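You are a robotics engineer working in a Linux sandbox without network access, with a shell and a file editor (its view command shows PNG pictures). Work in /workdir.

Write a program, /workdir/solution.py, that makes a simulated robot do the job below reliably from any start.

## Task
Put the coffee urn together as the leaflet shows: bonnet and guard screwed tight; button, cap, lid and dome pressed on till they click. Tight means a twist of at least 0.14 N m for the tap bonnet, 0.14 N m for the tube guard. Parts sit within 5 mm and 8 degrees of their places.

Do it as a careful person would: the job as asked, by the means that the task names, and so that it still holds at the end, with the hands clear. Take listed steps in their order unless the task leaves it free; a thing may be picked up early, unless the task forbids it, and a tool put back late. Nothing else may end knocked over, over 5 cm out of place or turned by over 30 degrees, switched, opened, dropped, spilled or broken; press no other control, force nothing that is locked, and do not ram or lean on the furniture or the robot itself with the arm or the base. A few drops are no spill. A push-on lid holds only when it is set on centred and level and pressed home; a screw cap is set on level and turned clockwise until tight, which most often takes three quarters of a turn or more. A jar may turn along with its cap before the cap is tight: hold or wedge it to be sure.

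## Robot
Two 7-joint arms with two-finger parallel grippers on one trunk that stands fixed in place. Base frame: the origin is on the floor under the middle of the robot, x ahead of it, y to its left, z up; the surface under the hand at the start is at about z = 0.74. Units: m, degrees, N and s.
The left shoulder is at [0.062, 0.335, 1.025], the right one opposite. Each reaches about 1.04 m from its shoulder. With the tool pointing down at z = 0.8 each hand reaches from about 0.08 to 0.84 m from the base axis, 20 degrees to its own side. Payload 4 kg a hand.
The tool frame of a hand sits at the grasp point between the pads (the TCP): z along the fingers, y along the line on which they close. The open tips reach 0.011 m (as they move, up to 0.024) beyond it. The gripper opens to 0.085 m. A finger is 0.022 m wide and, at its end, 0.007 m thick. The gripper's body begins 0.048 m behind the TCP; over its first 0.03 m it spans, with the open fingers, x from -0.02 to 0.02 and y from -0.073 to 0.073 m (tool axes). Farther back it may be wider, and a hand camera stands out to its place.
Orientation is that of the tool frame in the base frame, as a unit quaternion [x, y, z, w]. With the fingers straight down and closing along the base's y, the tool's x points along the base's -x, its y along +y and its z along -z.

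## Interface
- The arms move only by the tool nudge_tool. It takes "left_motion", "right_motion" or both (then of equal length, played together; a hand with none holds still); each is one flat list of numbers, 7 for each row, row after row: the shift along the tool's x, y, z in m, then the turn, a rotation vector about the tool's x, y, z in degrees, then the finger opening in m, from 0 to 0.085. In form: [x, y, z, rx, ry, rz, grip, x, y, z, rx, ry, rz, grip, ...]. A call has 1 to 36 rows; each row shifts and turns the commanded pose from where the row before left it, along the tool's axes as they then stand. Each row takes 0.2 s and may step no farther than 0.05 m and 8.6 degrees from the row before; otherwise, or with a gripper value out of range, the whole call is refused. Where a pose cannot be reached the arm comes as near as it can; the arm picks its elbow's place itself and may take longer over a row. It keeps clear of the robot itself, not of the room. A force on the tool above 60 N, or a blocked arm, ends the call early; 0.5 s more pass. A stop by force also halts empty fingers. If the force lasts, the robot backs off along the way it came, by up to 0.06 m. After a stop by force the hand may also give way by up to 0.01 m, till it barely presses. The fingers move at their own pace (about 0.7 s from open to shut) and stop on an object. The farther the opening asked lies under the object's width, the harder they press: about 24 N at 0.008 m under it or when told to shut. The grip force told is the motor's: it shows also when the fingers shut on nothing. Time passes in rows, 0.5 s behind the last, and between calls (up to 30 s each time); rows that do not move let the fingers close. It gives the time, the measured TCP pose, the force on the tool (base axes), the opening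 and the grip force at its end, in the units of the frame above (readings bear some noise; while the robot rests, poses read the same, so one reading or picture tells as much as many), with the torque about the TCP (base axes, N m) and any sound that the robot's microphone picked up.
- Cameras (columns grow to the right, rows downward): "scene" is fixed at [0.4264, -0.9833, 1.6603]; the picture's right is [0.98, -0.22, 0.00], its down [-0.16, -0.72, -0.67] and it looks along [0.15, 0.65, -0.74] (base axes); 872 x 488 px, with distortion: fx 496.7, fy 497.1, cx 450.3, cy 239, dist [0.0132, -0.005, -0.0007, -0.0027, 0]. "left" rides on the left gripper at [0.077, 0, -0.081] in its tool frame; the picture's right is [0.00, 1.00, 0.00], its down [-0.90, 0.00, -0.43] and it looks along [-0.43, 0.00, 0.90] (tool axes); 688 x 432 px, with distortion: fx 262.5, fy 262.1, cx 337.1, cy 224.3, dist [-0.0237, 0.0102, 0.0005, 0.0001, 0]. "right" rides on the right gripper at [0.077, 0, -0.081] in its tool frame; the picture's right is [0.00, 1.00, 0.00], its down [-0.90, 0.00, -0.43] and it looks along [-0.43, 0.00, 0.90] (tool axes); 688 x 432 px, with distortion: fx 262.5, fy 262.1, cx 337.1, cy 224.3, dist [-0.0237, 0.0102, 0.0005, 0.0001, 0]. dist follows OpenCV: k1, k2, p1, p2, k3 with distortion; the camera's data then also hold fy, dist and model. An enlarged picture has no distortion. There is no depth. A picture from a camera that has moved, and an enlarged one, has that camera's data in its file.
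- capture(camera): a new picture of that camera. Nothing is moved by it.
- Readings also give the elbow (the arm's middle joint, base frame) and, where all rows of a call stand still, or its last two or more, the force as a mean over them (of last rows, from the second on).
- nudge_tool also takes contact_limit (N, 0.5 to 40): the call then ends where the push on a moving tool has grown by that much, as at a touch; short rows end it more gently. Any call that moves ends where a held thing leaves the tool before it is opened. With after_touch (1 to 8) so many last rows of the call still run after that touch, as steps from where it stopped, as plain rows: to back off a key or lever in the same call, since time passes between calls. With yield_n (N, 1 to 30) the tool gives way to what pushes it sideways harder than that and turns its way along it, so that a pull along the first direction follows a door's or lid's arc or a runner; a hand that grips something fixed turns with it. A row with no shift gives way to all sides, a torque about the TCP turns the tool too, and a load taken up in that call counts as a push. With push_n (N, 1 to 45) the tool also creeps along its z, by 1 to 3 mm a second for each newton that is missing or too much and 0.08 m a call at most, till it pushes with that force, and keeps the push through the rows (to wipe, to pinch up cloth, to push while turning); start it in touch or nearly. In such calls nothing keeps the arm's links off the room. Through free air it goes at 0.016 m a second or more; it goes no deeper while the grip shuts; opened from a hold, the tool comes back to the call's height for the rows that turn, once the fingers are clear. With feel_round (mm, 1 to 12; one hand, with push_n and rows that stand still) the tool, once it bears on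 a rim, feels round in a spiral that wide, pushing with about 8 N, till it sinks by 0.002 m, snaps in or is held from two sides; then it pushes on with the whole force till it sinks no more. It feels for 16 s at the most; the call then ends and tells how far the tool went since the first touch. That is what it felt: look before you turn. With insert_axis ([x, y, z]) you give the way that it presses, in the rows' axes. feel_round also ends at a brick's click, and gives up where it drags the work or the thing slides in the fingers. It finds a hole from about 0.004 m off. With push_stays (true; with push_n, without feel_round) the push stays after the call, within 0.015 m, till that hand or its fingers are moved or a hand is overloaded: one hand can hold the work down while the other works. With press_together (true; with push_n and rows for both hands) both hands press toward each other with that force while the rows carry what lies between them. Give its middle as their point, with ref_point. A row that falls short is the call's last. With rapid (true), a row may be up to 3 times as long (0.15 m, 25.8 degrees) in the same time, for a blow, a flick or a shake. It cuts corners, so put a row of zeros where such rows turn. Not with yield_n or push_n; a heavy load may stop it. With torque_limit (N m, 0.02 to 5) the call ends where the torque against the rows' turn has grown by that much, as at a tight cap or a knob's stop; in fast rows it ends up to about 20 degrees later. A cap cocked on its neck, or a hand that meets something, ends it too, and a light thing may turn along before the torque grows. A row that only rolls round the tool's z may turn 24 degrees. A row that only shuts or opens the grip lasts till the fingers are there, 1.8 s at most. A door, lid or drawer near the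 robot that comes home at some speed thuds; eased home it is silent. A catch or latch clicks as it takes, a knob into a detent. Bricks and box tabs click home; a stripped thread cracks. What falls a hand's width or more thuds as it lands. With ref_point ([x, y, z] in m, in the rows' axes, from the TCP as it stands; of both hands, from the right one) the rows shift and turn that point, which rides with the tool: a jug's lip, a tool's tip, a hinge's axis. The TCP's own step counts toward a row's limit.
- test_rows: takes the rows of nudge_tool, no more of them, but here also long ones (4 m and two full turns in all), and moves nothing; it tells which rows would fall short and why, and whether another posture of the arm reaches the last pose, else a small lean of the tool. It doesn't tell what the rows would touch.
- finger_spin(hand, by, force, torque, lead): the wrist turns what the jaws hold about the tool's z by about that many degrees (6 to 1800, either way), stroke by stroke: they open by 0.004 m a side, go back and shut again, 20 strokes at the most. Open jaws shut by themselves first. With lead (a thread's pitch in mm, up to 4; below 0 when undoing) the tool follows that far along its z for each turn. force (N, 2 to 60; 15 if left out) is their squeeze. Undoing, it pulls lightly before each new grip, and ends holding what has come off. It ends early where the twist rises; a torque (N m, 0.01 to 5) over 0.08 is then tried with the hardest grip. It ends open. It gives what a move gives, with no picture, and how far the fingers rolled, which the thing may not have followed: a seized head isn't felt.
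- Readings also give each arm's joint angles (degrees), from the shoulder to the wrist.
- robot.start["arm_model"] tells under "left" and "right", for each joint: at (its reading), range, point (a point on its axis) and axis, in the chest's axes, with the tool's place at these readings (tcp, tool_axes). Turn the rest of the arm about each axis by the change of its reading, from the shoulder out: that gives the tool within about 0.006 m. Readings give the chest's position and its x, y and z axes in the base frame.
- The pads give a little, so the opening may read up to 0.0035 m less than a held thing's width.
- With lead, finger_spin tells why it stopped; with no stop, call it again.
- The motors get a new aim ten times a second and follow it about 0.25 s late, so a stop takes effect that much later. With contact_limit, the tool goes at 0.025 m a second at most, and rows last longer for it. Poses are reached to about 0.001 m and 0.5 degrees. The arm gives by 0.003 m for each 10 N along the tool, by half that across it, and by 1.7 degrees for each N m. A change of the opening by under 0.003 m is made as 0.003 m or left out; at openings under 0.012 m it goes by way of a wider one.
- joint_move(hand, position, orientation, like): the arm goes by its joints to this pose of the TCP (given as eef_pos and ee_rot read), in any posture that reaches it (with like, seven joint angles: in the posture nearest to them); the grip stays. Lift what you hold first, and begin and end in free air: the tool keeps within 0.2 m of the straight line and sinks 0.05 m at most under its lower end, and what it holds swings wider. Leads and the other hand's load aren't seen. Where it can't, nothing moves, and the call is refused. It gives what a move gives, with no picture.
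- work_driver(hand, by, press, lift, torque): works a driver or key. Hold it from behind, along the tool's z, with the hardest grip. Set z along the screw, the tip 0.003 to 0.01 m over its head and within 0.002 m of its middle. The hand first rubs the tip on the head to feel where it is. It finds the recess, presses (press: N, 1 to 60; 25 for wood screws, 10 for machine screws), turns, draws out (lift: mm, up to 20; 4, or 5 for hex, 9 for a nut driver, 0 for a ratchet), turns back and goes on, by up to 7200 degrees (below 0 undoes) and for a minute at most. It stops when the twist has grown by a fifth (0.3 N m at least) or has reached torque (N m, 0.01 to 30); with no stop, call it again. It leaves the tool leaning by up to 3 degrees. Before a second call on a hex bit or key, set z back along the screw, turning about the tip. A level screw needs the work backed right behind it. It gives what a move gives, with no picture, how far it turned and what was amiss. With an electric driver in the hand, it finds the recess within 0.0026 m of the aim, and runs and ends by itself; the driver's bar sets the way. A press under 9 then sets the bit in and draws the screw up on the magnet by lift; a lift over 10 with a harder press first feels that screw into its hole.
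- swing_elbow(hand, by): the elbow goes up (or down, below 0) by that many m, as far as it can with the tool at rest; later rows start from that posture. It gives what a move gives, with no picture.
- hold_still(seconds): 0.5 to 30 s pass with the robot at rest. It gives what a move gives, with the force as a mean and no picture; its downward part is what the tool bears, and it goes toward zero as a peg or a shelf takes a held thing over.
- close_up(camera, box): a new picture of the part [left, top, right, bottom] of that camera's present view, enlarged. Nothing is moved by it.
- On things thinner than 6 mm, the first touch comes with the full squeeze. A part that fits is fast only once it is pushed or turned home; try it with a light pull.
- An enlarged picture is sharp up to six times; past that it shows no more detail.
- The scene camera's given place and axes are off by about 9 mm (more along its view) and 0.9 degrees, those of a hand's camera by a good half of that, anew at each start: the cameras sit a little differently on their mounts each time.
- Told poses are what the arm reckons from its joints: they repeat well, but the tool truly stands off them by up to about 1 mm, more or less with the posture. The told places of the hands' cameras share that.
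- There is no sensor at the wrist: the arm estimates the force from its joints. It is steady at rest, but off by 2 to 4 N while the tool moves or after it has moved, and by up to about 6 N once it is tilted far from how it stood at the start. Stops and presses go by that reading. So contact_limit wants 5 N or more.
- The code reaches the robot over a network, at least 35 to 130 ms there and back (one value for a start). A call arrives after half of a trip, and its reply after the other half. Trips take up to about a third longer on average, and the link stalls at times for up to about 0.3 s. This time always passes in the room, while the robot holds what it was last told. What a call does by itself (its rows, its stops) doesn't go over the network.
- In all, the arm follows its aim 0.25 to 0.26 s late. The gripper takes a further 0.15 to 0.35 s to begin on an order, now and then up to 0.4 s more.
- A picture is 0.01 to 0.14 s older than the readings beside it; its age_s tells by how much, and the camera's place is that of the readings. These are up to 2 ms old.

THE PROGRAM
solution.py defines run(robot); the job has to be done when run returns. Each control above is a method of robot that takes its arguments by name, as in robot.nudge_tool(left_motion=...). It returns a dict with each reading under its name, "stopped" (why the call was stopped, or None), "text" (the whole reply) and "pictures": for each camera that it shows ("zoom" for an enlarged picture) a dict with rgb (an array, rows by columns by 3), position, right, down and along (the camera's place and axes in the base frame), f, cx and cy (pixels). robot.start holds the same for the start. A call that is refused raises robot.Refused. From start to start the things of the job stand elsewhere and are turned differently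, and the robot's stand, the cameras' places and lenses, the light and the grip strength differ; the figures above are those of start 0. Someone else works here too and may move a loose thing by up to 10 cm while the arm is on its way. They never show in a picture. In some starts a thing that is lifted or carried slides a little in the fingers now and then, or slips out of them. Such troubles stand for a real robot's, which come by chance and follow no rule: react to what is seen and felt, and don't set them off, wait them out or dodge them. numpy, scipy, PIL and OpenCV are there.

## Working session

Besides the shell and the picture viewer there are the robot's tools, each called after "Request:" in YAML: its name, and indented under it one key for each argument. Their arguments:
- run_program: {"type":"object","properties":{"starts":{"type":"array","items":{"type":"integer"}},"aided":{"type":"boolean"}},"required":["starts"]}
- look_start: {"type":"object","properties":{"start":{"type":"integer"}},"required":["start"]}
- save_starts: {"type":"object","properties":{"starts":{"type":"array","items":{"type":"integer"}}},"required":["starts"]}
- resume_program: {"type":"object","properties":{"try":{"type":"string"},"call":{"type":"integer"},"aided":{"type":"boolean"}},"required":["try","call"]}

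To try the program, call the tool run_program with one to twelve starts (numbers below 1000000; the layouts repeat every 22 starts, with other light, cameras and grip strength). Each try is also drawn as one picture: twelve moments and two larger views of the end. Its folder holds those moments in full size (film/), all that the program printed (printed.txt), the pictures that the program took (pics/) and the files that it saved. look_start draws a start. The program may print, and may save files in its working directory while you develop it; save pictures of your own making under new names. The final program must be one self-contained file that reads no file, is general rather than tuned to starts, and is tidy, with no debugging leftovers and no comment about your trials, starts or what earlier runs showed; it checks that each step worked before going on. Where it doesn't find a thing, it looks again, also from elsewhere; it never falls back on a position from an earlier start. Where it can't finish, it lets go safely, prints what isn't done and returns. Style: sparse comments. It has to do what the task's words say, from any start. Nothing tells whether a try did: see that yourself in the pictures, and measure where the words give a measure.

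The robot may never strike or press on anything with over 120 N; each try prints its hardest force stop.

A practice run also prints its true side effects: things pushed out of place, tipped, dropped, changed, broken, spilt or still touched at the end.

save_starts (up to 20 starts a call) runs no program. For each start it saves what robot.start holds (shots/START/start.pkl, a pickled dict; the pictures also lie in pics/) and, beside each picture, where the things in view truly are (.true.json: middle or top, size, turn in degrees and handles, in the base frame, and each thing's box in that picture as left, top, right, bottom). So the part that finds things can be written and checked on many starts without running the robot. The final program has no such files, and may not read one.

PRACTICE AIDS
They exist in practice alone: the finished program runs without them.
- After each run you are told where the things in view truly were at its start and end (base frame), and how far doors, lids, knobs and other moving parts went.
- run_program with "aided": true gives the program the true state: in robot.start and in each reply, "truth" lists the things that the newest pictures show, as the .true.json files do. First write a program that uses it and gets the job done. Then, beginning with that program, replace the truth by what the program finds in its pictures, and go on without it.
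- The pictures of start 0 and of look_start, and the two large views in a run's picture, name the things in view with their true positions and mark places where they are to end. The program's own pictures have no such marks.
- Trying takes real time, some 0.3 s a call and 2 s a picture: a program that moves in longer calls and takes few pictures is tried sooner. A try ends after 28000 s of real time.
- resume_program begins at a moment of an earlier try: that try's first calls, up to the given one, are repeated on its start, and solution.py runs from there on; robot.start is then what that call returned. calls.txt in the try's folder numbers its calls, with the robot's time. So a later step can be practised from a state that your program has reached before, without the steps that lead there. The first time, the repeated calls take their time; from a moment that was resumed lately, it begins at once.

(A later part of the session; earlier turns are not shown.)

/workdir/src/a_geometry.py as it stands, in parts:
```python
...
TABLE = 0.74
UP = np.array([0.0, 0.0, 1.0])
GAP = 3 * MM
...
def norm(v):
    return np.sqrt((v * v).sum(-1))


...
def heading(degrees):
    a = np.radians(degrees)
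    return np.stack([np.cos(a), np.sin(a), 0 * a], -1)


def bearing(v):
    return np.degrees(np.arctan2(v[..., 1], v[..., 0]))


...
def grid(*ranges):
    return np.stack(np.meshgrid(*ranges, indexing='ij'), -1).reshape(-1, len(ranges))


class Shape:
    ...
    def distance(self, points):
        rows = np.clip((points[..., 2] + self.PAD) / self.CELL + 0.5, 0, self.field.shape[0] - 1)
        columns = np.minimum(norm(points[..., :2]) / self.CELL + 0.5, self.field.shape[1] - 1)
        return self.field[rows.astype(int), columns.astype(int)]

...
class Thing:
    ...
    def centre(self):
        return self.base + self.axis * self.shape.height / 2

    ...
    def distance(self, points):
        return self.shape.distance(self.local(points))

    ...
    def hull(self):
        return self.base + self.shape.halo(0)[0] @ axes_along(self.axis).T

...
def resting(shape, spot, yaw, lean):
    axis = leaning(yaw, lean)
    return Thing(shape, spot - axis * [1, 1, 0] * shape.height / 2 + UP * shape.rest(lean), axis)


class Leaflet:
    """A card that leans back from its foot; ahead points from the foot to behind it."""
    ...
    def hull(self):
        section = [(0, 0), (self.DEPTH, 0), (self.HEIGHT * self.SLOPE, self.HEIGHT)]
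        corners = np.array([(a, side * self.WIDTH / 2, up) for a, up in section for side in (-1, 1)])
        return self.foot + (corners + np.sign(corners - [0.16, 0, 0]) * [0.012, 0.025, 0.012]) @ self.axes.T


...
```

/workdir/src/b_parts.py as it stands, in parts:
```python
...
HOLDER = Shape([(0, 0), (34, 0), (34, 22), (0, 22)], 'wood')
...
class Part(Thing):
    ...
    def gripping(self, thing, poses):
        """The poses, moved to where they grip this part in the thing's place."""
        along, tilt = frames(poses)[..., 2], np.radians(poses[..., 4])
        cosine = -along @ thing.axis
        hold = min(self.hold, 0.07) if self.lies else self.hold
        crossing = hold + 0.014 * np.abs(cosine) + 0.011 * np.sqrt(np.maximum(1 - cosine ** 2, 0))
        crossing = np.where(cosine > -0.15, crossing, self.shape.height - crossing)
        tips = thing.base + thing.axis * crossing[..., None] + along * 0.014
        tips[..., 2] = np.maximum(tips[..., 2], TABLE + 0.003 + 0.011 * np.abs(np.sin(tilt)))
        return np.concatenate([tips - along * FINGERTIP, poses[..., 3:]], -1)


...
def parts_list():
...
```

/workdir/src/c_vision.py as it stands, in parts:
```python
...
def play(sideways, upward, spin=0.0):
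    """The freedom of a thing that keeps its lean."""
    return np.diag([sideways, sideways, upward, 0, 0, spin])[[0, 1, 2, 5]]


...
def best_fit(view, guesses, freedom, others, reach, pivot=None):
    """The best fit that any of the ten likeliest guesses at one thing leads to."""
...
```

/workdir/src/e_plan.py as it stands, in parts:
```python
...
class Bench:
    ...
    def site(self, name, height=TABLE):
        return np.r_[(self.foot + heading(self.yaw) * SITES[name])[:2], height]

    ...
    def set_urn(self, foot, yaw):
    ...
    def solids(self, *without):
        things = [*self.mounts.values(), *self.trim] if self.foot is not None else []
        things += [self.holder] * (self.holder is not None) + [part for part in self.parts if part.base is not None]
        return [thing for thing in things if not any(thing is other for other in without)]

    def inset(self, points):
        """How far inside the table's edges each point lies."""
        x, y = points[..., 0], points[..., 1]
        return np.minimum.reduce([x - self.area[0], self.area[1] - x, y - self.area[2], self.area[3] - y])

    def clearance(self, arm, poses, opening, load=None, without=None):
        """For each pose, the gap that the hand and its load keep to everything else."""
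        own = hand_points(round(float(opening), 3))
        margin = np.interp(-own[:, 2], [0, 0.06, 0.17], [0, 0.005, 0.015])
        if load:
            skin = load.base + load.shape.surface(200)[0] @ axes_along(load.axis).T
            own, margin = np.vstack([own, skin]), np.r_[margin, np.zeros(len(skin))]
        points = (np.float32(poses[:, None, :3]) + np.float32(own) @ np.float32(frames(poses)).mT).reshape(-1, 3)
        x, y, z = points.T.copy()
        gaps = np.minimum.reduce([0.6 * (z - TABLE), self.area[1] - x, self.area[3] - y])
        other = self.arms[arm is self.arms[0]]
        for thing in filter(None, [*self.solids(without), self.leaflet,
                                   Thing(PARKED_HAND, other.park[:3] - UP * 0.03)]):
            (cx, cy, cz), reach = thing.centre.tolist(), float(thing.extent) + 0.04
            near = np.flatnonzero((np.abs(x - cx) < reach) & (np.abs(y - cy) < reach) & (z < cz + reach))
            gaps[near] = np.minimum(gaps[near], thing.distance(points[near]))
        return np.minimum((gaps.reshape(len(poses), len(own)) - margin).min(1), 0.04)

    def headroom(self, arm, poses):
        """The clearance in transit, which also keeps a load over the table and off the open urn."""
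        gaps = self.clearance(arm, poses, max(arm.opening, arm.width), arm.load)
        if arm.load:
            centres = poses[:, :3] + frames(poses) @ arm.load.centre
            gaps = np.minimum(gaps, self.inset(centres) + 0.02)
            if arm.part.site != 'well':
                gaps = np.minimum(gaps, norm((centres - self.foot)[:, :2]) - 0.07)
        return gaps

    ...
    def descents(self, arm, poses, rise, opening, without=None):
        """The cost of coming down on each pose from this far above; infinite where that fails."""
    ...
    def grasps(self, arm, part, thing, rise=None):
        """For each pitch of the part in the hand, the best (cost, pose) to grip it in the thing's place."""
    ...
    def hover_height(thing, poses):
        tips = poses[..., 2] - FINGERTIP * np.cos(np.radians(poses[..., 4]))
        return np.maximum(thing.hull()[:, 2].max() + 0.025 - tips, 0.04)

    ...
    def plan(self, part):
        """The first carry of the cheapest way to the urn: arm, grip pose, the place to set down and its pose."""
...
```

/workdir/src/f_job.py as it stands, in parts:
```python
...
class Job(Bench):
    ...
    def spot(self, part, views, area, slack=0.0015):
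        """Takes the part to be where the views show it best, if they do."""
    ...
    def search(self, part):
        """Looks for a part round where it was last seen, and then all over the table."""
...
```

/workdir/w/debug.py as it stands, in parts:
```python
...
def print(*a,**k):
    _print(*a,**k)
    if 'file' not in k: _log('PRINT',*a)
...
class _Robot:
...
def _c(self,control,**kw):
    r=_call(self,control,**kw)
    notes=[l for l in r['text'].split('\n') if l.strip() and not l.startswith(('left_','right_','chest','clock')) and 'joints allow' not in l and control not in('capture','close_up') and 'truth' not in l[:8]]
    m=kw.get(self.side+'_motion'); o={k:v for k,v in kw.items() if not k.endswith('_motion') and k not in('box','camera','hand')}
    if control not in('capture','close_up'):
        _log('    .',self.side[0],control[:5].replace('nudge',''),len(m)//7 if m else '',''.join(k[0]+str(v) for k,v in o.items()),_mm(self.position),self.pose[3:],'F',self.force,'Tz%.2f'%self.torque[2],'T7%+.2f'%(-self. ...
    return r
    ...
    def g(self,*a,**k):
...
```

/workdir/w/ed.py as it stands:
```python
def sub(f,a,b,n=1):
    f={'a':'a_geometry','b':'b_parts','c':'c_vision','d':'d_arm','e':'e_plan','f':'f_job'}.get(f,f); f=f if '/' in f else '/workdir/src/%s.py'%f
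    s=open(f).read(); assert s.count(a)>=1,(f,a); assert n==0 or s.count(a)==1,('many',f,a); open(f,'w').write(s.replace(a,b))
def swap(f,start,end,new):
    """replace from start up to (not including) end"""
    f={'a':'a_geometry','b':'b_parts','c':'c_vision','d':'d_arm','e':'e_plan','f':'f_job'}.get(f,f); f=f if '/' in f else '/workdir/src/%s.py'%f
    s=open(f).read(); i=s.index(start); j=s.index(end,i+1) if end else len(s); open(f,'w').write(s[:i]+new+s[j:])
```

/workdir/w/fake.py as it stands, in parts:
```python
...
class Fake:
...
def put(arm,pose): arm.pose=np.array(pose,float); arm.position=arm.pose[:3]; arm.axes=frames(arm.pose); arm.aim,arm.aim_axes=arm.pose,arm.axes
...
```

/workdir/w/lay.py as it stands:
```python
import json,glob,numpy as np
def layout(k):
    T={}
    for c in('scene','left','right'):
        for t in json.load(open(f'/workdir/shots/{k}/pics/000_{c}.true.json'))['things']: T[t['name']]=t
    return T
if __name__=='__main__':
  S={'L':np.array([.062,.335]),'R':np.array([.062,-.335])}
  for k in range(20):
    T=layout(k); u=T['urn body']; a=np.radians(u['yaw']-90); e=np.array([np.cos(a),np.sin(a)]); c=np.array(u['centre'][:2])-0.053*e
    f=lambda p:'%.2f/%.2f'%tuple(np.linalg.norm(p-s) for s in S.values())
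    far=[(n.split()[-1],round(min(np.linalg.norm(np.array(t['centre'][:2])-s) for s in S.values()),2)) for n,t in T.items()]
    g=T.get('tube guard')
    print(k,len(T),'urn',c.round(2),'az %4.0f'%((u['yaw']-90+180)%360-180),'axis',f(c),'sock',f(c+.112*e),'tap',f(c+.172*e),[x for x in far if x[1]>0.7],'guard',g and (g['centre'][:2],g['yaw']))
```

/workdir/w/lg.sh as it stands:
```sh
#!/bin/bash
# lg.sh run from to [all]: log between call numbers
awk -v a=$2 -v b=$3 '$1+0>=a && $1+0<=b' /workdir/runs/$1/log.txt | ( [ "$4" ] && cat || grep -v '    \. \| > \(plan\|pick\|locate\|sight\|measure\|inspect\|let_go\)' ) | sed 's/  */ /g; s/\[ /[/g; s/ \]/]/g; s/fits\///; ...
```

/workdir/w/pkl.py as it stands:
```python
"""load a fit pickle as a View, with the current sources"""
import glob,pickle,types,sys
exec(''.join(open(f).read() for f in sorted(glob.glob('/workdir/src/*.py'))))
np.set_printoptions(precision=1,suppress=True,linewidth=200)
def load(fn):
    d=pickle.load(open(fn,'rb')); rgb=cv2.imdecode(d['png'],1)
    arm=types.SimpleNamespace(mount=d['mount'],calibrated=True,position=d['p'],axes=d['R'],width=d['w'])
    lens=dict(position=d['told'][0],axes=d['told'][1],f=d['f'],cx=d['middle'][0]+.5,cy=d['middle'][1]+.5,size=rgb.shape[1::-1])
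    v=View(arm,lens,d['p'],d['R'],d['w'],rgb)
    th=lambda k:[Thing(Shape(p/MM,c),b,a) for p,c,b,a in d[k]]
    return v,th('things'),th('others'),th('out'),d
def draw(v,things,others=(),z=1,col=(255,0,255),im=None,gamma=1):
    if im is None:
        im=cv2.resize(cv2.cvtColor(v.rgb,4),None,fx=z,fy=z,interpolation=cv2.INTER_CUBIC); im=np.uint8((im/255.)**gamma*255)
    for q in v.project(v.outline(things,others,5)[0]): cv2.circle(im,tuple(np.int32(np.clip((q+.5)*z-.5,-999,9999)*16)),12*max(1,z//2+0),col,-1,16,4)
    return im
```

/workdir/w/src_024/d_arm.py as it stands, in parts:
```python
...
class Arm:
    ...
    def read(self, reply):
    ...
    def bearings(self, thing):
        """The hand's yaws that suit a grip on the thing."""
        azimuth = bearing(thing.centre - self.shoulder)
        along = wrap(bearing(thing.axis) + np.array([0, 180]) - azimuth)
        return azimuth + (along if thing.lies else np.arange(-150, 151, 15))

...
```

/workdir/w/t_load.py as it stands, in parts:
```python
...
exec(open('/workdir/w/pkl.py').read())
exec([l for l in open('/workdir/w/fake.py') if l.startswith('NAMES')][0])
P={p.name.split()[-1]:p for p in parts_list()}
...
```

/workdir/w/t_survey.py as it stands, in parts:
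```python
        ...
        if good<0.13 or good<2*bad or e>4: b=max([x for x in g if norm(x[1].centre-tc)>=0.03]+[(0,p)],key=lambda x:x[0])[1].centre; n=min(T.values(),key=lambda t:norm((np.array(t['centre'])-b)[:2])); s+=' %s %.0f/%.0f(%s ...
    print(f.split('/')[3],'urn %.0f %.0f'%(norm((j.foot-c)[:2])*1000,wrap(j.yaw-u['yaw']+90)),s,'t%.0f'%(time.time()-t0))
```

```bash
cd /workdir; grep -H MARGIN runs/026_*/log.txt | sed 's/runs\///; s/\/log.txt//' | cut -c1-200; n=$(grep "dome slipped" runs/026_start49/log.txt | cut -d' ' -f1); W=170 w/lg.sh 026_start49 $((n-14)) $((n+2)) all; grep "slipped" -B1 runs/02[3-6]*/log.txt | grep -v "^--" | grep -v PRINT | sed 's/runs\///; s/\/log.txt//; s/  */ /g; s/Tz.*w/w/; s/stopped in row.*//' | cut -c1-150
```

```text
026_start40:37 t54 MARGIN urn err [ 2. -0.] -1.0  guard 20/4(stem 30) e10| leaf [ 2. -2.]
026_start41:34 t43 MARGIN urn err [-3.1 -6.7] 1.0  cap 20/11(sleeve 4) e2| lid 34/19(basket 6) e1| leaf [ 12. -19.]
026_start44:33 t40 MARGIN urn err [0.7 5.5] -1.0  leaf [ 4. -8.]
026_start45:34 t41 MARGIN urn err [ 3.6 -0.3] 0.0  lid 33/21(basket 14) e2| leaf [  8. -11.]
026_start46:34 t42 MARGIN urn err [-0.1  1.5] -1.0  leaf [-3. -2.]
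026_start47:34 t45 MARGIN urn err [ 2.4 -0.6] 2.0  lid 24/19(basket 14) e1| leaf [  5. -10.]
026_start48:34 t45 MARGIN urn err [ 1.4 -0. ] -1.0  leaf [2. 1.]
026_start49:34 t43 MARGIN urn err [ 0.1 -1.3] 1.0  plung 10/3(lid 154) e1| leaf [-3. -5.]
574 t878 . r 4 [434.5 57.5 75.6] [46.5 -0.1] F [-0.5 -1. -3.5] Tz-0.13 T7-0.13 w27.7 b42.3 
574 t878 > insert right dome 
575 t881 . r 9 [539. 37.8 269.6] [53. 0.9] F [0.7 -1.2 -0.9] Tz-0.04 T7-0.04 w27.7 b236.3 q37,42,0 
576 t883 . r 6 [568.6 -91.2 285.5] [25.7 -0.1] F [0.2 -0.2 -2.1] Tz-0.05 T7-0.05 w27.7 b252.2 q29,36,8 
576 t883 > measure_load right
577 t883 fit 080_dome_measure_load q0.80 shift [0.3 -0.5 -1.7] turn 0.3
577 t883 fit 081_dome_measure_load q0.82 shift [0. -0.6 0.] turn 0.3
577 t883 < measure_load err [0.2 0.4 -1.5] tilt 0.3/1
577 t883 > sight right well
578 t883 fit 082_dome_sight q0.67 shift [0.7 0.9 0.4] turn 0.0
578 t883 < sight urn err [-0.4 -0.1] 1.8
579 t885 . r 1 [569.5 -90.4 287.3] [25.7 -0.1] F [-0.3 -1.3 -1.6] Tz-0.06 T7-0.06 w27.7 b252.3 
580 t886 . r 2 [569.8 -90.3 274.3] [25.7 -0.2] F [0.4 -1.1 0.6] Tz-0.17 T7-0.17 w27.7 b239.3 
581 t887 . r 2 [569.6 -90.3 276.7] [25.7 -0.1] F [0.5 -1.1 -1.1] Tz-0.16 T7-0.16 w27.7 b241.7 
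582 t889 . r 2 [570.4 -91.3 277.1] [25.7 0.] F [-0.7 -0.5 0.5] Tz-0.01 T7-0.01 w22.1 b242.1 
583 t890 . r 2 [569.8 -90.6 277.1] [25.7 -0.] F [-1.4 -1.6 2.1] Tz0.02 T7+0.02 w22.1 b242.1 
584 t891 . r 2 [569.8 -90.7 277.1] [25.7 0.1] F [-1. -1.2 3.7] Tz0.02 T7+0.02 w22.1 b242.1 
585 t892 . r 11 c6 [570.1 -90.6 277.2] [25.7 -0.2] F [-0.9 -1.4 -0.5] Tz-0.03 T7-0.03 w22.1 b242.2 TOUCH5
586 t893 . r 1 [570.1 -90.6 280.5] [25.7 -0.1] F [-0.4 -1.3 -2.3] Tz-0.10 T7-0.10 w14.5 b245.5 stopped in row 1 (right hand): the held thing left the tool; the commanded 
587 t894 . r 2 [570. -90.5 280.1] [25.7 -0.1] F [0.2 -0.3 -1.4] Tz-0.02 T7-0.02 w19.5 b245.1 
588 t896 . r 2 c6 [570.7 -90.5 278.2] [25.7 -0.4] F [-0.9 -1.3 1.7] Tz0.00 T7+0.00 w20.5 b243.2 
588 t896 PRINT Trying again: the dome slipped out of the fingers.
588 t896 > search dome
589 t897 . r 1 [568. -91.5 303.7] [22. -0.8] F [2.2 0.1 -1.4] Tz-0.07 T7-0.07 w13.2 stopped in row 1 (right hand): the held thing left the tool; the commanded pose is now
590 t899 . r 4 [463.1 -143.1 243.5] [25.6 24.9] F [1.3 -0.2 -0.9] Tz-0.07 T7-0.14 w18.8 
023_start16-231 t398 . r 4 [ 510.8 -547.4 136.7] [-26. -0.3] F [0.4 0.7 0.3] w the measured one
023_start16-355 t629 . r 11 [ 596.3 -155.9 204.7] [14.9 18.9] F [ 1.2 0.7 -0.2] w the measured one
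023_start26-413 t704 . l 7 [677.4 132.2 228.3] [ 4.3 14.9] F [0.9 1.9 0.2] w the measured one
024_start25-397 t647 . r 4 [656. -34.3 89. ] [26.9 0.1] F [-0.8 0.3 0.5] w the measured one
024_start29-381 t617 . r 4 [ 503.3 -195.2 174.7] [-42.4 19.9] F [ 1.1 1.3 -0.7] w the measured one
024_start33-225 t379 . l 4 [487.8 -12.2 73. ] [-89.9 -29.9] F [-0.5 -2. 0.6] w14.9 b58.3 
025_start29-169 t290 . r 15 [ 610.3 -362.6 166.2] [-8.9 0.1] F [1.1 2.2 1.4] w the measured one
025_start36-700 t1078 . r 9 [ 449.1 -125.6 230.2] [29.5 2.7] F [ 0.3 -1. 0.4] w the measured one
025_start37-364 t595 . r 4 [ 478.8 -452.2 74.1] [75.1 9.9] F [0.4 1.3 0.1] w the measured one
025_start37-549 t883 . r 4 [632.1 12.8 92.2] [ 0.9 10.1] F [ 0.9 -1.3 -0.3] w the measured one
025_start38-434 t722 . l 10 [671.4 186. 202.6] [-63.6 21.9] F [ 0.1 1.5 -1.3] w the measured one
026_start44-466 t742 . r 14 [535.7 78. 163.1] [41.1 11.6] F [2.5 1.2 0.4] w the measured one
026_start47-458 t767 . r 4 [581.4 -1.8 70.8] [32.3 0.1] F [ 0.5 -0.4 0.6] w the measured one
026_start49-212 t337 . r 6 [ 623.3 -351.8 87.1] [-71.5 10. ] F [ 1.2 -1.1 -1. ] w the measured one
026_start49-397 t624 . r 4 [ 406.2 -102.7 177. ] [48.9 0.1] F [ 0.7 -1. -2.3] w the measured one
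026_start49-437 t686 . r 4 [ 683.7 -400.7 72.1] [-6. -0.] F [-0.1 0.4 -2.5] w the measured one
026_start49-588 t896 . r 2 c6 [570.7 -90.5 278.2] [25.7 -0.4] F [-0.9 -1.3 1.7] w20.5 b243.2 
```

```bash
cd /workdir; cat w/fake.py; ls runs/026_start40/state*; W=170 w/lg.sh 026_start40 54 75
```

```text
"""Offline kinematic stand-in for planner tests."""
import sys,glob,pickle,time; sys.path.insert(0,'/workdir/w')
exec(''.join(open(f).read() for f in sorted(glob.glob('/workdir/src/[a-f]_*.py'))))
from lay import layout
np.set_printoptions(precision=3,suppress=True,linewidth=170)
NAMES={'plunger':'tap plunger','bonnet':'tap bonnet','button':'tap button','sight tube':'sight tube','guard':'tube guard','cap':'guard cap','stem':'pump stem','sleeve':'spacer sleeve','basket':'coffee basket','spreader':'spreader plate','lid':'urn lid','dome':'lid dome'}
class Fake:
    def __init__(s,k): s.start=pickle.load(open(f'/workdir/shots/{k}/start.pkl','rb')); s.start['text']=''
    def capture(s,camera): return s.start
def put(arm,pose): arm.pose=np.array(pose,float); arm.position=arm.pose[:3]; arm.axes=frames(arm.pose); arm.aim,arm.aim_axes=arm.pose,arm.axes
def world(k):
    j=Job(Fake(k)); T=layout(k); u=T['urn body']; yaw=u['yaw']-90.
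    j.set_urn(np.array(u['centre'])-0.053*heading(yaw),yaw); j.area=np.array([0.36,1.08,-0.8,0.55]); j.leaflet=Leaflet(np.array([0.86,-0.5,TABLE]),0)
    for p in j.parts:
        t=T.get(NAMES[p.name])
        if t is None: p.base=np.array([0.45,0.0,TABLE]); continue
        c=np.array(t['centre'])
        if t['tilt']>45: r=resting(p.shape,np.r_[c[:2],TABLE],t['yaw'],p.lying); p.base,p.axis=r.base,r.axis
        else: p.base=np.r_[c[:2],TABLE+0.005*(p.name=='sight tube')]
    j.holder=Thing(HOLDER,np.r_[j.parts[3].base[:2],TABLE])
    for a in j.arms: put(a,a.park); a.calibrated=True
    return j
def fake_go(self,pose,step=0,**k): put(self,pose); return True
Arm.go=fake_go; Arm.lift_elbow=Arm.untangle=lambda s:0; Job.check_grip=lambda s,a:0
if __name__=='__main__':
  for k in map(int,sys.argv[1:]):
    j=world(k); out=[]; t0=time.time(); l=j.leeway(); out.append('leeway %.0f'%l)
    if l<60:
        pull,swing=j.handier_place(); out.append('haul %s %s grips %s'%(pull*1000,swing,[(a.side,k_,round(c,1),p_[3:]) for a in j.arms for k_,(c,p_) in j.grasps(a,TAP_GRIP,j.mounts['tap']).items()])); j.set_urn(j.foot+pull,j.yaw+swing)
    for p in j.parts:
      try:
        s=p.name[:4]
        for hop in range(5):
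            arm,pose,place,aim=j.plan(p); h=j.hover_height(p,pose); arm.opening=arm.width=p.width+0.012
            j.go_look(arm,[p],shifted(pose,UP*h)); j.travel(arm,shifted(pose,UP*h)); put(arm,pose); arm.hold(p); arm.part=p; p.base=None; put(arm,shifted(pose,UP*h)); arm.opening=arm.width=p.width
            s+=' %s%.0f'%(arm.side[0].upper(),pose[4])+('/%.0f'%aim[4] if aim[4]!=pose[4] else '')
            if place:
                j.travel(arm,shifted(arm.placing(place,aim[3])[0],UP*.035)); p.base,p.axis=place.base,place.axis; arm.load=None; put(arm,shifted(arm.pose,UP*0.01)); continue
            over=j.approach(arm,aim[3]); j.go_look(arm,j.stack(p.site),over); j.travel(arm,over)
            p.base,p.axis,p.fitted=j.site(p.site,p.seat),UP,True; arm.load=None; put(arm,shifted(over,UP*0.01)); break
        if p.finish=='screw':
            arm,*sw=j.stroke(p); sw=j.sweep(p,*sw); s+=' [%s%.0f %.0f]'%(arm.side[0].upper(),sw[0,4],sw[0,3]-sw[-1,3]); j.travel(arm,shifted(sw[0],UP*.03))
      except Setback as e:
        s+=' !!'+str(e); p.base,p.axis,p.fitted=j.site(p.site,p.seat),UP,True
        for a in j.arms: a.load=None; put(a,a.park)
      out.append(s)
    print(k,'t%.0f'%(time.time()-t0),'|'.join(out))
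runs/026_start40/state_37.pkl
runs/026_start40/state_60.pkl
60 t109 fit 005_plunger_inspect q0.75 shift [-0.5 0.5 0.5] turn 0.0
60 t109 < inspect err [0.8 1.7 0.5] tilt 0.0/0
60 t109 < install STATE 60 cpu1.9
60 t109 > install bonnet
60 t109 < plan right [-25.2 0.] None [37.5 0.]
63 t114 TRUTH moved tap bonnet [597. -292. 7.] -49.0 0 -> [632. -304. 8.] -48.0 0
64 t114 TRUTH moved tap bonnet [632. -304. 8.] -48.0 0 -> [644. -309. 8.] -44.0 0
64 t114 fit 006_bonnet_locate q0.04 shift [10.2 0.5 -0.1] turn 0.0
64 t114 PRINT Trying again: the bonnet is not where it was.
64 t114 > search bonnet
73 t125 < search err [-0.1 2. 0.5] tilt 0.0/0
73 t125 PRINT Trying again: no hand can bring the bonnet to the urn.
73 t125 > search bonnet
```

```bash
cd /workdir; cat > w/t_tight.py <<'E'
"""Monte Carlo: how often a moved or dropped part cannot be fetched"""
import sys; args=sys.argv[1:]; sys.argv=sys.argv[:1]
exec(open('/workdir/w/fake.py').read())
def states():
    seen={}
    for r in sorted(glob.glob('/workdir/runs/02[3-6]_*')):
        st=sorted(glob.glob(r+'/state_*.pkl'),key=lambda s:int(s.split('_')[-1][:-4])); k=int(r.split('start')[1])
        if st and r[-11:] not in('024_start36','024_start29'): seen[k%22]=st[0]
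    return seen
def restore(f,upto=0):
    j=Job(Fake(0)); d=pickle.load(open(f,'rb')); j.area=d['area']; j.leaflet=Leaflet(*d['leaflet']); j.holder=Thing(HOLDER,d['holder'])
    for p,s in zip(j.parts,d['parts']): p.base,p.axis,p.fitted,p.fallen,p.missed_at=s
    j.set_urn(d['foot'],d['yaw'])
    for p in j.parts[:upto]: p.base,p.axis,p.fitted,p.done=j.site(p.site,p.seat),UP,True,True
    for a in j.arms: put(a,a.park); a.calibrated=True
    return j
def cases(n,seed):
    rng=np.random.default_rng(seed); S=list(states().items())
    while n:
        k,f=S[rng.integers(len(S))]; i=rng.integers(12); j=restore(f,i); p=j.parts[i]; kind=rng.choice(['moved','dropped'])
        if kind=='moved':
            if p.name=='sight tube': continue
            t=Thing(p.shape,p.base+heading(rng.uniform(0,360))*rng.uniform(0.04,0.1),p.axis)
        else:
            s=rng.uniform(0,1); spot=p.base*(1-s)+j.site(p.site)*s+np.r_[rng.normal(0,0.04,2),0]; spot[2]=TABLE
            lean=rng.choice(p.leans) if p.stands and p.shape.height<0.06 else p.lying
            t=resting(p.shape,spot,rng.uniform(0,360),lean)
        if j.inset(t.centre)<0.01 or min(o.distance(np.r_[t.hull(),[t.centre]]).min() for o in [*j.solids(p),j.leaflet])<0.002: continue
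        p.base,p.axis=t.base,t.axis; n-=1
        yield k,kind,j,p
def ok(j,p):
    b,a=p.base,p.axis
    try: j.plan(p); return True
    except Setback: p.base,p.axis,p.missed_at=b,a,[]; return False
if args and args[0].isdigit():
    tot={}; bad=[]
    for k,kind,j,p in cases(int(args[0]),int(args[1])):
        r=ok(j,p); tot.setdefault(kind,[]).append(r)
        if not r:
            bad.append((k,kind,[q is p for q in j.parts].index(True),p.base,p.axis))
            near=sorted((o.distance(p.centre[None])[0] if o.distance(p.centre[None])[0]<0.039 else norm((o.centre-p.centre)[:2])-getattr(o,'shape',HOLDER).radius,getattr(o,'name','leaf' if o is j.leaflet else 'holder' if o is j.holder else 'urn')) for o in [*j.solids(p),j.leaflet])
            print(k,kind,p.name,'lean %.0f'%p.lean,p.centre[:2],'urn %.0f'%(1000*norm((p.centre-j.foot)[:2])),' '.join('%s %.0f'%(n,1000*d) for d,n in near[:3]),flush=True)
    print({k:(len(v),len(v)-sum(v)) for k,v in tot.items()}); pickle.dump(bad,open('/workdir/w/tight_%s.pkl'%args[1],'wb'))
E
(timeout 560 python3 w/t_tight.py 200 1 > /tmp/a.txt 2>&1 & timeout 560 python3 w/t_tight.py 200 2 >/tmp/b.txt 2>&1 & wait); cat /tmp/a.txt /tmp/b.txt
```

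```text
11 dropped guard lean 92 [ 0.551 -0.282] urn 157 urn 71 bonnet 71 urn 73
10 moved stem lean 0 [ 0.561 -0.155] urn 101 urn 7 urn 31 holder 130
11 dropped stem lean 98 [ 0.559 -0.435] urn 267 holder 87 dome 134 sleeve 161
19 moved guard lean 92 [ 0.759 -0.529] urn 428 holder 56 stem 118 leaf 232
7 dropped guard lean 92 [ 0.618 -0.168] urn 133 urn 19 urn 20 sight tube 26
6 dropped sleeve lean 0 [ 0.534 -0.244] urn 137 cap 12 guard 14 urn 14
2 dropped sleeve lean 90 [ 0.476 -0.152] urn 185 bonnet 29 button 33 urn 34
13 dropped stem lean 98 [ 0.802 -0.294] urn 145 urn 68 urn 71 urn 187
10 dropped plunger lean 0 [ 0.681 -0.07 ] urn 97 urn 10 urn 17 urn 22
14 dropped stem lean 98 [ 0.488 -0.295] urn 100 urn -1 urn 25 holder 85
15 dropped guard lean 92 [ 0.55  -0.245] urn 174 stem 58 bonnet 83 button 87
12 dropped cap lean 90 [ 0.596 -0.143] urn 119 guard 5 urn 6 urn 9
2 dropped bonnet lean 90 [ 0.535 -0.155] urn 134 urn 45 urn 48 urn 57
16 moved button lean 0 [ 0.774 -0.114] urn 158 stem 33 urn 81 urn 89
2 dropped stem lean 98 [ 0.44  -0.468] urn 438 holder 197 sleeve 308 leaf 337
12 dropped sleeve lean 90 [ 0.616 -0.21 ] urn 132 urn 55 cap 72 guard 73
{np.str_('dropped'): (85, 13), np.str_('moved'): (115, 3)}
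1 dropped cap lean 90 [ 0.654 -0.217] urn 101 urn 25 guard 29 urn 30
13 dropped sight tube lean 90 [ 0.679 -0.03 ] urn 195 bonnet 26 button 31 urn 31
11 dropped guard lean 92 [ 0.642 -0.325] urn 132 urn 37 urn 55 holder 120
18 dropped plunger lean 180 [ 0.517 -0.168] urn 169 urn 27 urn 46 urn 47
1 dropped sleeve lean 90 [ 0.833 -0.146] urn 93 urn 17 stem 73 urn 90
17 dropped cap lean 180 [ 0.702 -0.262] urn 97 urn 4 urn 20 stem 66
17 dropped cap lean 180 [ 0.741 -0.287] urn 133 urn 50 stem 56 urn 56
4 dropped dome lean 90 [ 0.46  -0.069] urn 175 bonnet 5 button 10 plunger 14
5 dropped bonnet lean 90 [ 0.688 -0.03 ] urn 137 urn 43 urn 46 urn 60
14 dropped bonnet lean 180 [ 0.662 -0.196] urn 114 urn 38 urn 63 urn 63
4 dropped stem lean 98 [ 0.721 -0.135] urn 121 urn 44 urn 62 urn 160
7 dropped sight tube lean 90 [ 0.601 -0.173] urn 150 bonnet 24 button 28 urn 28
1 dropped stem lean 98 [ 0.649 -0.187] urn 96 cap 4 guard 5 urn 6
2 dropped button lean 90 [ 0.406 -0.173] urn 258 sleeve 16 bonnet 81 urn 86
7 dropped sight tube lean 90 [ 0.584 -0.215] urn 179 bonnet 58 stem 61 button 62
8 dropped plunger lean 180 [ 0.531 -0.049] urn 153 urn 28 urn 31 urn 31
{np.str_('moved'): (120, 0), np.str_('dropped'): (80, 16)}
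```

```bash
cd /workdir; cat > w/t_tight2.py <<'E'
import sys; a2=sys.argv[1:]; sys.argv=sys.argv[:1]
exec(open('/workdir/w/t_tight.py').read())
S=states()
BAD=[b for s in (1,2) for b in pickle.load(open('/workdir/w/tight_%d.pkl'%s,'rb'))]
BAD.append((18,'moved',1,np.array([0.661,-0.315,TABLE]),UP))
def each():
    for n,(k,kind,i,b,a) in enumerate(BAD):
        j=restore(S[k],i); p=j.parts[i]; p.base,p.axis=b,a
        yield n,k,j,p
if a2==['show']:
  for n,k,j,p in each():
    print(n,k,p.name,round(p.lean),round(float(bearing(p.axis))),{a.side[0]:sorted(j.grasps(a,p,p)) for a in j.arms})
E
python3 w/t_tight2.py show
```

```text
0 11 guard 92 -166 {'l': [], 'r': []}
1 10 stem 0 0 {'l': [], 'r': []}
2 11 stem 98 -27 {'l': [140, 150], 'r': [-130, 60, 70, 80, 90, 100]}
3 19 guard 92 -45 {'l': [], 'r': []}
4 7 guard 92 35 {'l': [], 'r': []}
5 6 sleeve 0 0 {'l': [], 'r': []}
6 2 sleeve 90 160 {'l': [], 'r': []}
7 13 stem 98 -175 {'l': [], 'r': []}
8 10 plunger 0 0 {'l': [], 'r': []}
9 14 stem 98 -90 {'l': [], 'r': []}
10 15 guard 92 125 {'l': [], 'r': []}
11 12 cap 90 12 {'l': [], 'r': []}
12 2 bonnet 90 -50 {'l': [], 'r': []}
13 16 button 0 0 {'l': [], 'r': []}
14 2 stem 98 -72 {'l': [], 'r': [-130, -120, -110, -90, -80, 50, 60, 70, 80, 90, 110]}
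15 12 sleeve 90 169 {'l': [], 'r': []}
16 1 cap 90 -90 {'l': [], 'r': []}
17 13 sight tube 90 -157 {'l': [], 'r': []}
18 11 guard 92 -162 {'l': [], 'r': []}
19 18 plunger 180 -98 {'l': [], 'r': []}
20 1 sleeve 90 -144 {'l': [], 'r': []}
21 17 cap 180 -143 {'l': [], 'r': []}
22 17 cap 180 -123 {'l': [], 'r': []}
23 4 dome 90 164 {'l': [], 'r': []}
24 5 bonnet 90 19 {'l': [], 'r': []}
25 14 bonnet 180 -49 {'l': [], 'r': [160]}
26 4 stem 98 177 {'l': [], 'r': []}
27 7 sight tube 90 -147 {'l': [], 'r': []}
28 1 stem 98 -76 {'l': [], 'r': []}
29 2 button 90 20 {'l': [], 'r': []}
30 7 sight tube 90 -22 {'l': [], 'r': []}
31 8 plunger 180 51 {'l': [], 'r': []}
32 18 bonnet 0 0 {'l': [], 'r': [-20]}
```

```bash
cd /workdir; cat > w/slips.py <<'E'
import sys,re,glob,pickle,numpy as np
for f in sorted(f for a in sys.argv[1:] for f in glob.glob('/workdir/runs/%s*/log.txt'%a)):
    L=open(f).read().split('\n')
    for i,l in enumerate(L):
        m=re.search(r'PRINT Trying again: the (.*) slipped',l)
        if not m: continue
        pos=[x for x in L[:i] if '    . ' in x][-1]; p=np.array(re.search(r'\[([^\]]*)\]',pos)[1].split(),float)
        t=int(l.split()[1][1:]); g=[x for x in L[:i] if '    . ' in x and not re.search(r' b-?\d',x) and 'left the tool' not in x][-1]; t0=int(g.split()[1][1:]); p0=np.array(re.search(r'\[([^\]]*)\]',g)[1].split(),float)
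        nx=[x for x in L[i:] if 'fit fits' in x and '_locate' in x][:1]; out=''
        if nx:
            d=pickle.load(open(f[:-7]+nx[0].split()[3]+'.pkl','rb')); T=d['truth']; n=[k for k in T if k.endswith(m[1].split()[-1])][0]; u=T['urn body']; a=np.radians(u['yaw']-90); c=np.array(u['centre'][:2])-0.053*np.array([np.cos(a),np.sin(a)])
            out='landed %.0f from hand, %.0f from urn, tilt %d'%(np.linalg.norm(np.array(T[n]['centre'][:2])*1000-p[:2]),1000*np.linalg.norm(c-T[n]['centre'][:2]),T[n]['tilt'])
        print(f.split('/')[3],m[1],'after %ds, %.0f mm across, %.0f up;'%(t-t0,np.linalg.norm((p-p0)[:2]),(p-p0)[2]),out)
E
python3 w/slips.py 021 022 023 024 025 026
```

```text
021_start15 lid after 4s, 156 mm across, 55 up; landed 42 from hand, 383 from urn, tilt 0Traceback (most recent call last):
  File "/workdir/w/slips.py", line 11, in <module>
    d=pickle.load(open(f[:-7]+nx[0].split()[3]+'.pkl','rb')); T=d['truth']; n=[k for k in T if k.endswith(m[1].split()[-1])][0]; u=T['urn body']; a=np.radians(u['yaw']-90); c=np.array(u['centre'][:2])-0.053*np.array([np.cos(a),np.sin(a)])
                                                                              ~~~~~~~~~~~~~~~~~~~~~~~~~~~~~~~~~~~~~~~~~~~~~~^^^
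IndexError: list index out of range
```

```bash
cd /workdir; sed -i "s/n=\[k for k in T if k.endswith(m\[1\].split()\[-1\])\]\[0\]/n=[k for k in T if k.endswith(m[1].split()[-1].replace('spreader','plate'))][0]/" w/slips.py; python3 w/slips.py 021 022 023 024 025 026
```

```text
021_start15 lid after 4s, 156 mm across, 55 up; landed 42 from hand, 383 from urn, tilt 0
021_start6 spreader after 2s, 1 mm across, 40 up; landed 2 from hand, 448 from urn, tilt 0
022_start16 basket after 4s, 0 mm across, 137 up; 
023_start16 guard after 2s, 1 mm across, 43 up; landed 53 from hand, 515 from urn, tilt 92
023_start16 cap after 4s, 194 mm across, 176 up; landed 70 from hand, 130 from urn, tilt 180
023_start26 basket after 4s, 69 mm across, 180 up; landed 10 from hand, 201 from urn, tilt 0
024_start25 basket after 1s, 0 mm across, 43 up; landed 2 from hand, 214 from urn, tilt 0
024_start29 stem after 1s, 1 mm across, 42 up; landed 93 from hand, 328 from urn, tilt 99
024_start33 guard after 2s, 0 mm across, 44 up; landed 38 from hand, 299 from urn, tilt 92
025_start29 sight tube after 3s, 137 mm across, 75 up; landed 46 from hand, 290 from urn, tilt 0
025_start36 spreader after 4s, 46 mm across, 199 up; landed 5 from hand, 206 from urn, tilt 0
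025_start37 sleeve after 1s, 0 mm across, 40 up; landed 12 from hand, 384 from urn, tilt 90
025_start37 lid after 2s, 0 mm across, 39 up; landed 4 from hand, 178 from urn, tilt 0
025_start38 basket after 4s, 26 mm across, 155 up; landed 9 from hand, 195 from urn, tilt 0
026_start44 lid after 4s, 91 mm across, 110 up; landed 32 from hand, 336 from urn, tilt 0
026_start47 spreader after 1s, 0 mm across, 41 up; landed 2 from hand, 236 from urn, tilt 0
026_start49 guard after 2s, 54 mm across, 59 up; landed 19 from hand, 276 from urn, tilt 92
026_start49 stem after 1s, 0 mm across, 46 up; landed 2 from hand, 165 from urn, tilt 0
026_start49 sleeve after 1s, 0 mm across, 40 up; landed 1 from hand, 330 from urn, tilt 0
026_start49 dome after 19s, 201 mm across, 245 up; 
```

```bash
cd /workdir; python3 - <<'E'
exec(open('/workdir/w/ed.py').read())
sub('b',"hold = min(self.hold, 0.07) if self.lies else self.hold","hold = min(self.hold, 0.07) if self.lies and thing.base[2] < self.seat - 0.03 else self.hold")
E
cat > w/t_tight3.py <<'E'
import sys; a3=sys.argv[1:]; sys.argv=sys.argv[:1]
exec(open('/workdir/w/t_tight2.py').read())
import inspect,textwrap
src=open('/workdir/src/e_plan.py').read()
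c=textwrap.dedent(src[src.index('    def clearance'):src.index('    def headroom')]).replace("[0, 0.005, 0.015])","[0, 0.005, 0.015])*CAUTION[0]")
exec(c); Job.clearance=clearance; CAUTION=[1]
def best(j,p,caution,fine,holds,skew,axial=False):
    CAUTION[0]=caution; out=np.inf; h0=p.hold
    for arm in j.arms:
        az=bearing(p.centre-arm.shoulder)
        yaws=(arm.bearings(p)[:,None]+np.array(skew)).ravel() if p.lies else az+np.arange(-150,151,7.5 if fine else 15)
        for h in holds if p.lies and p.shape.height>0.04 else [None]:
            if h: p.hold=h*p.shape.height
            poses=p.gripping(p,grid([0],[0],[0],yaws,np.arange(-50,61,5 if fine else 10))); p.hold=h0
            out=min(out,j.descents(arm,poses,j.hover_height(p,poses) if not axial else 0.012,p.width+0.012,p).min())
    return np.isfinite(out)
for n,k,j,p in each():
    if n%2!=int(a3[0]): continue
    sk=np.arange(-90,91,15) if p.shape.height<0.04 else [0,-20,20]
    r=[best(j,p,1,0,[None],[0]),best(j,p,0.3,0,[None],[0]),best(j,p,0.3,1,[None],[0]),best(j,p,0.3,0,[0.05,0.3,0.55,0.8],[0]),best(j,p,0.3,0,[0.05,0.3,0.55,0.8],sk),best(j,p,0.3,0,[0.05,0.3,0.55,0.8],sk,True)]
    bl=[]
    for q in j.parts:
        if q is not p and not q.fitted and norm((q.centre-p.centre)[:2])<0.16:
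            b=q.base; q.base=None
            if best(j,p,0.3,0,[None],[0]): bl.append(q.name)
            q.base=b
    print(n,k,p.name,round(p.lean),'urn %.0f'%(1000*norm((p.centre-j.foot)[:2])),''.join('+' if x else '.' for x in r),bl if not r[1] else '',flush=True)
E
(timeout 560 python3 w/t_tight3.py 0 > /tmp/a.txt 2>&1 & timeout 560 python3 w/t_tight3.py 1 >/tmp/b.txt 2>&1 & wait); cat /tmp/a.txt /tmp/b.txt | sort -n
```

```text
0 11 guard 92 urn 157 .+++++ 
1 10 stem 0 urn 101 .....+ []
2 11 stem 98 urn 267 ++++++ 
3 19 guard 92 urn 428 ...+++ []
4 7 guard 92 urn 133 ....++ ['stem']
5 6 sleeve 0 urn 137 .....+ []
6 2 sleeve 90 urn 185 ....++ []
7 13 stem 98 urn 145 ...... []
8 10 plunger 0 urn 97 ...... []
9 14 stem 98 urn 100 ..+.++ []
10 15 guard 92 urn 174 ..++++ ['stem']
11 12 cap 90 urn 119 ....++ []
12 2 bonnet 90 urn 134 ....++ []
13 16 button 0 urn 158 ...... ['stem']
14 2 stem 98 urn 438 ++++++ 
15 12 sleeve 90 urn 132 ....++ []
16 1 cap 90 urn 101 ....++ []
17 13 sight tube 90 urn 195 ...... []
18 11 guard 92 urn 132 ..++++ ['stem']
19 18 plunger 180 urn 169 .....+ []
20 1 sleeve 90 urn 93 ...... []
21 17 cap 180 urn 97 ...... ['stem']
22 17 cap 180 urn 133 ..+... ['stem']
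23 4 dome 90 urn 175 ....++ []
24 5 bonnet 90 urn 137 ....++ []
25 14 bonnet 180 urn 114 ++++++ 
26 4 stem 98 urn 121 ....++ []
27 7 sight tube 90 urn 150 ...... ['stem']
28 1 stem 98 urn 96 ...... []
29 2 button 90 urn 258 ....++ ['sleeve']
30 7 sight tube 90 urn 179 .+++++ 
31 8 plunger 180 urn 153 ...... []
32 18 bonnet 0 urn 167 ++++++ 
```

```bash
cd /workdir; cat > w/t_empty.py <<'E'
exec(open('/workdir/w/pkl.py').read())
_S=Shape; _c={}
def Shape(p,c='steel'):
    k=np.array(p,float).tobytes()
    if k not in _c: _c[k]=_S(p,c)
    return _c[k]
P={p.name.split()[-1]:p for p in parts_list()}
for name in sys.argv[1:]:
  G=P[name]; res={'sight':[],'inspect':[]}; hs=np.arange(G.seat,G.meet+GAP,0.004)
  for r in sorted(glob.glob('/workdir/runs/02[56]*')):
    for kind in res:
      for fn in sorted(glob.glob(r+'/fits/*_%s_%s.pkl'%(name,kind)))[:1]:
        v,th,ot,o,d=load(fn); xy=(o[0] if kind=='sight' else th[0]).base[:2]; others=ot+(o if kind=='sight' else [])
        s,q=best_fit(v,[Thing(G.shape,np.r_[xy,h]) for h in hs],play(0.002,0.002),others,0.005)
        res[kind].append((round(q*(norm(s.base[:2]-xy)<0.005),2),round((s.base[2]-G.seat)*1000)))
  print(name,'empty',[(float(a),b) for a,b in sorted(res['sight'])[-4:]],'there',[(float(a),b) for a,b in sorted(res['inspect'])[:3]],'dz',min(b for a,b in res['inspect']),max(b for a,b in res['inspect']),flush=True)
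E
(python3 w/t_empty.py plunger bonnet button tube guard cap > /tmp/a.txt 2>&1 & python3 w/t_empty.py stem sleeve basket spreader lid dome >/tmp/b.txt 2>&1 & wait); cat /tmp/a.txt /tmp/b.txt
```

```text
plunger empty [(0.41, 17), (0.42, 16), (0.47, 19), (0.49, 20)] there [(0.61, 3), (0.62, 3), (0.65, 1)] dz 0 3
bonnet empty [(0.15, 4), (0.16, 4), (0.16, 5), (0.21, 20)] there [(0.6, 7), (0.6, 7), (0.61, 4)] dz 4 7
button empty [(0.24, 9), (0.24, 12), (0.25, 12), (0.31, 13)] there [(0.81, 2), (0.82, 1), (0.82, 1)] dz 0 3
tube empty [(0.38, 11), (0.39, 12), (0.4, 12), (0.41, 12)] there [(0.67, 3), (0.69, 0), (0.69, 3)] dz 0 3
guard empty [(0.17, 0), (0.18, 4), (0.19, 0), (0.19, 4)] there [(0.63, 7), (0.64, 5), (0.65, 6)] dz 4 7
cap empty [(0.27, -4), (0.27, -3), (0.28, -4), (0.3, -4)] there [(0.69, 3), (0.72, 3), (0.8, 1)] dz 1 3
stem empty [(0.38, 3), (0.4, 3), (0.4, 4), (0.41, 0)] there [(0.5, 1), (0.55, 4), (0.57, 3)] dz -1 4
sleeve empty [(0.45, -1), (0.46, -1), (0.46, -1), (0.5, -2)] there [(0.67, 4), (0.68, 4), (0.7, 6)] dz 1 6
basket empty [(0.3, 47), (0.3, 51), (0.3, 54), (0.31, 52)] there [(0.6, 1), (0.6, 1), (0.61, 0)] dz -1 3
spreader empty [(0.83, -4), (0.87, -4), (0.88, -3), (0.89, -4)] there [(0.65, 2), (0.72, 0), (0.72, 1)] dz -2 2
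lid empty [(0.3, -2), (0.34, -3), (0.36, -3), (0.4, -4)] there [(0.59, 0), (0.59, 2), (0.63, 1)] dz -2 2
dome empty [(0.47, -2), (0.48, -2), (0.48, -1), (0.5, -2)] there [(0.73, -1), (0.74, 0), (0.79, -1)] dz -2 0
```

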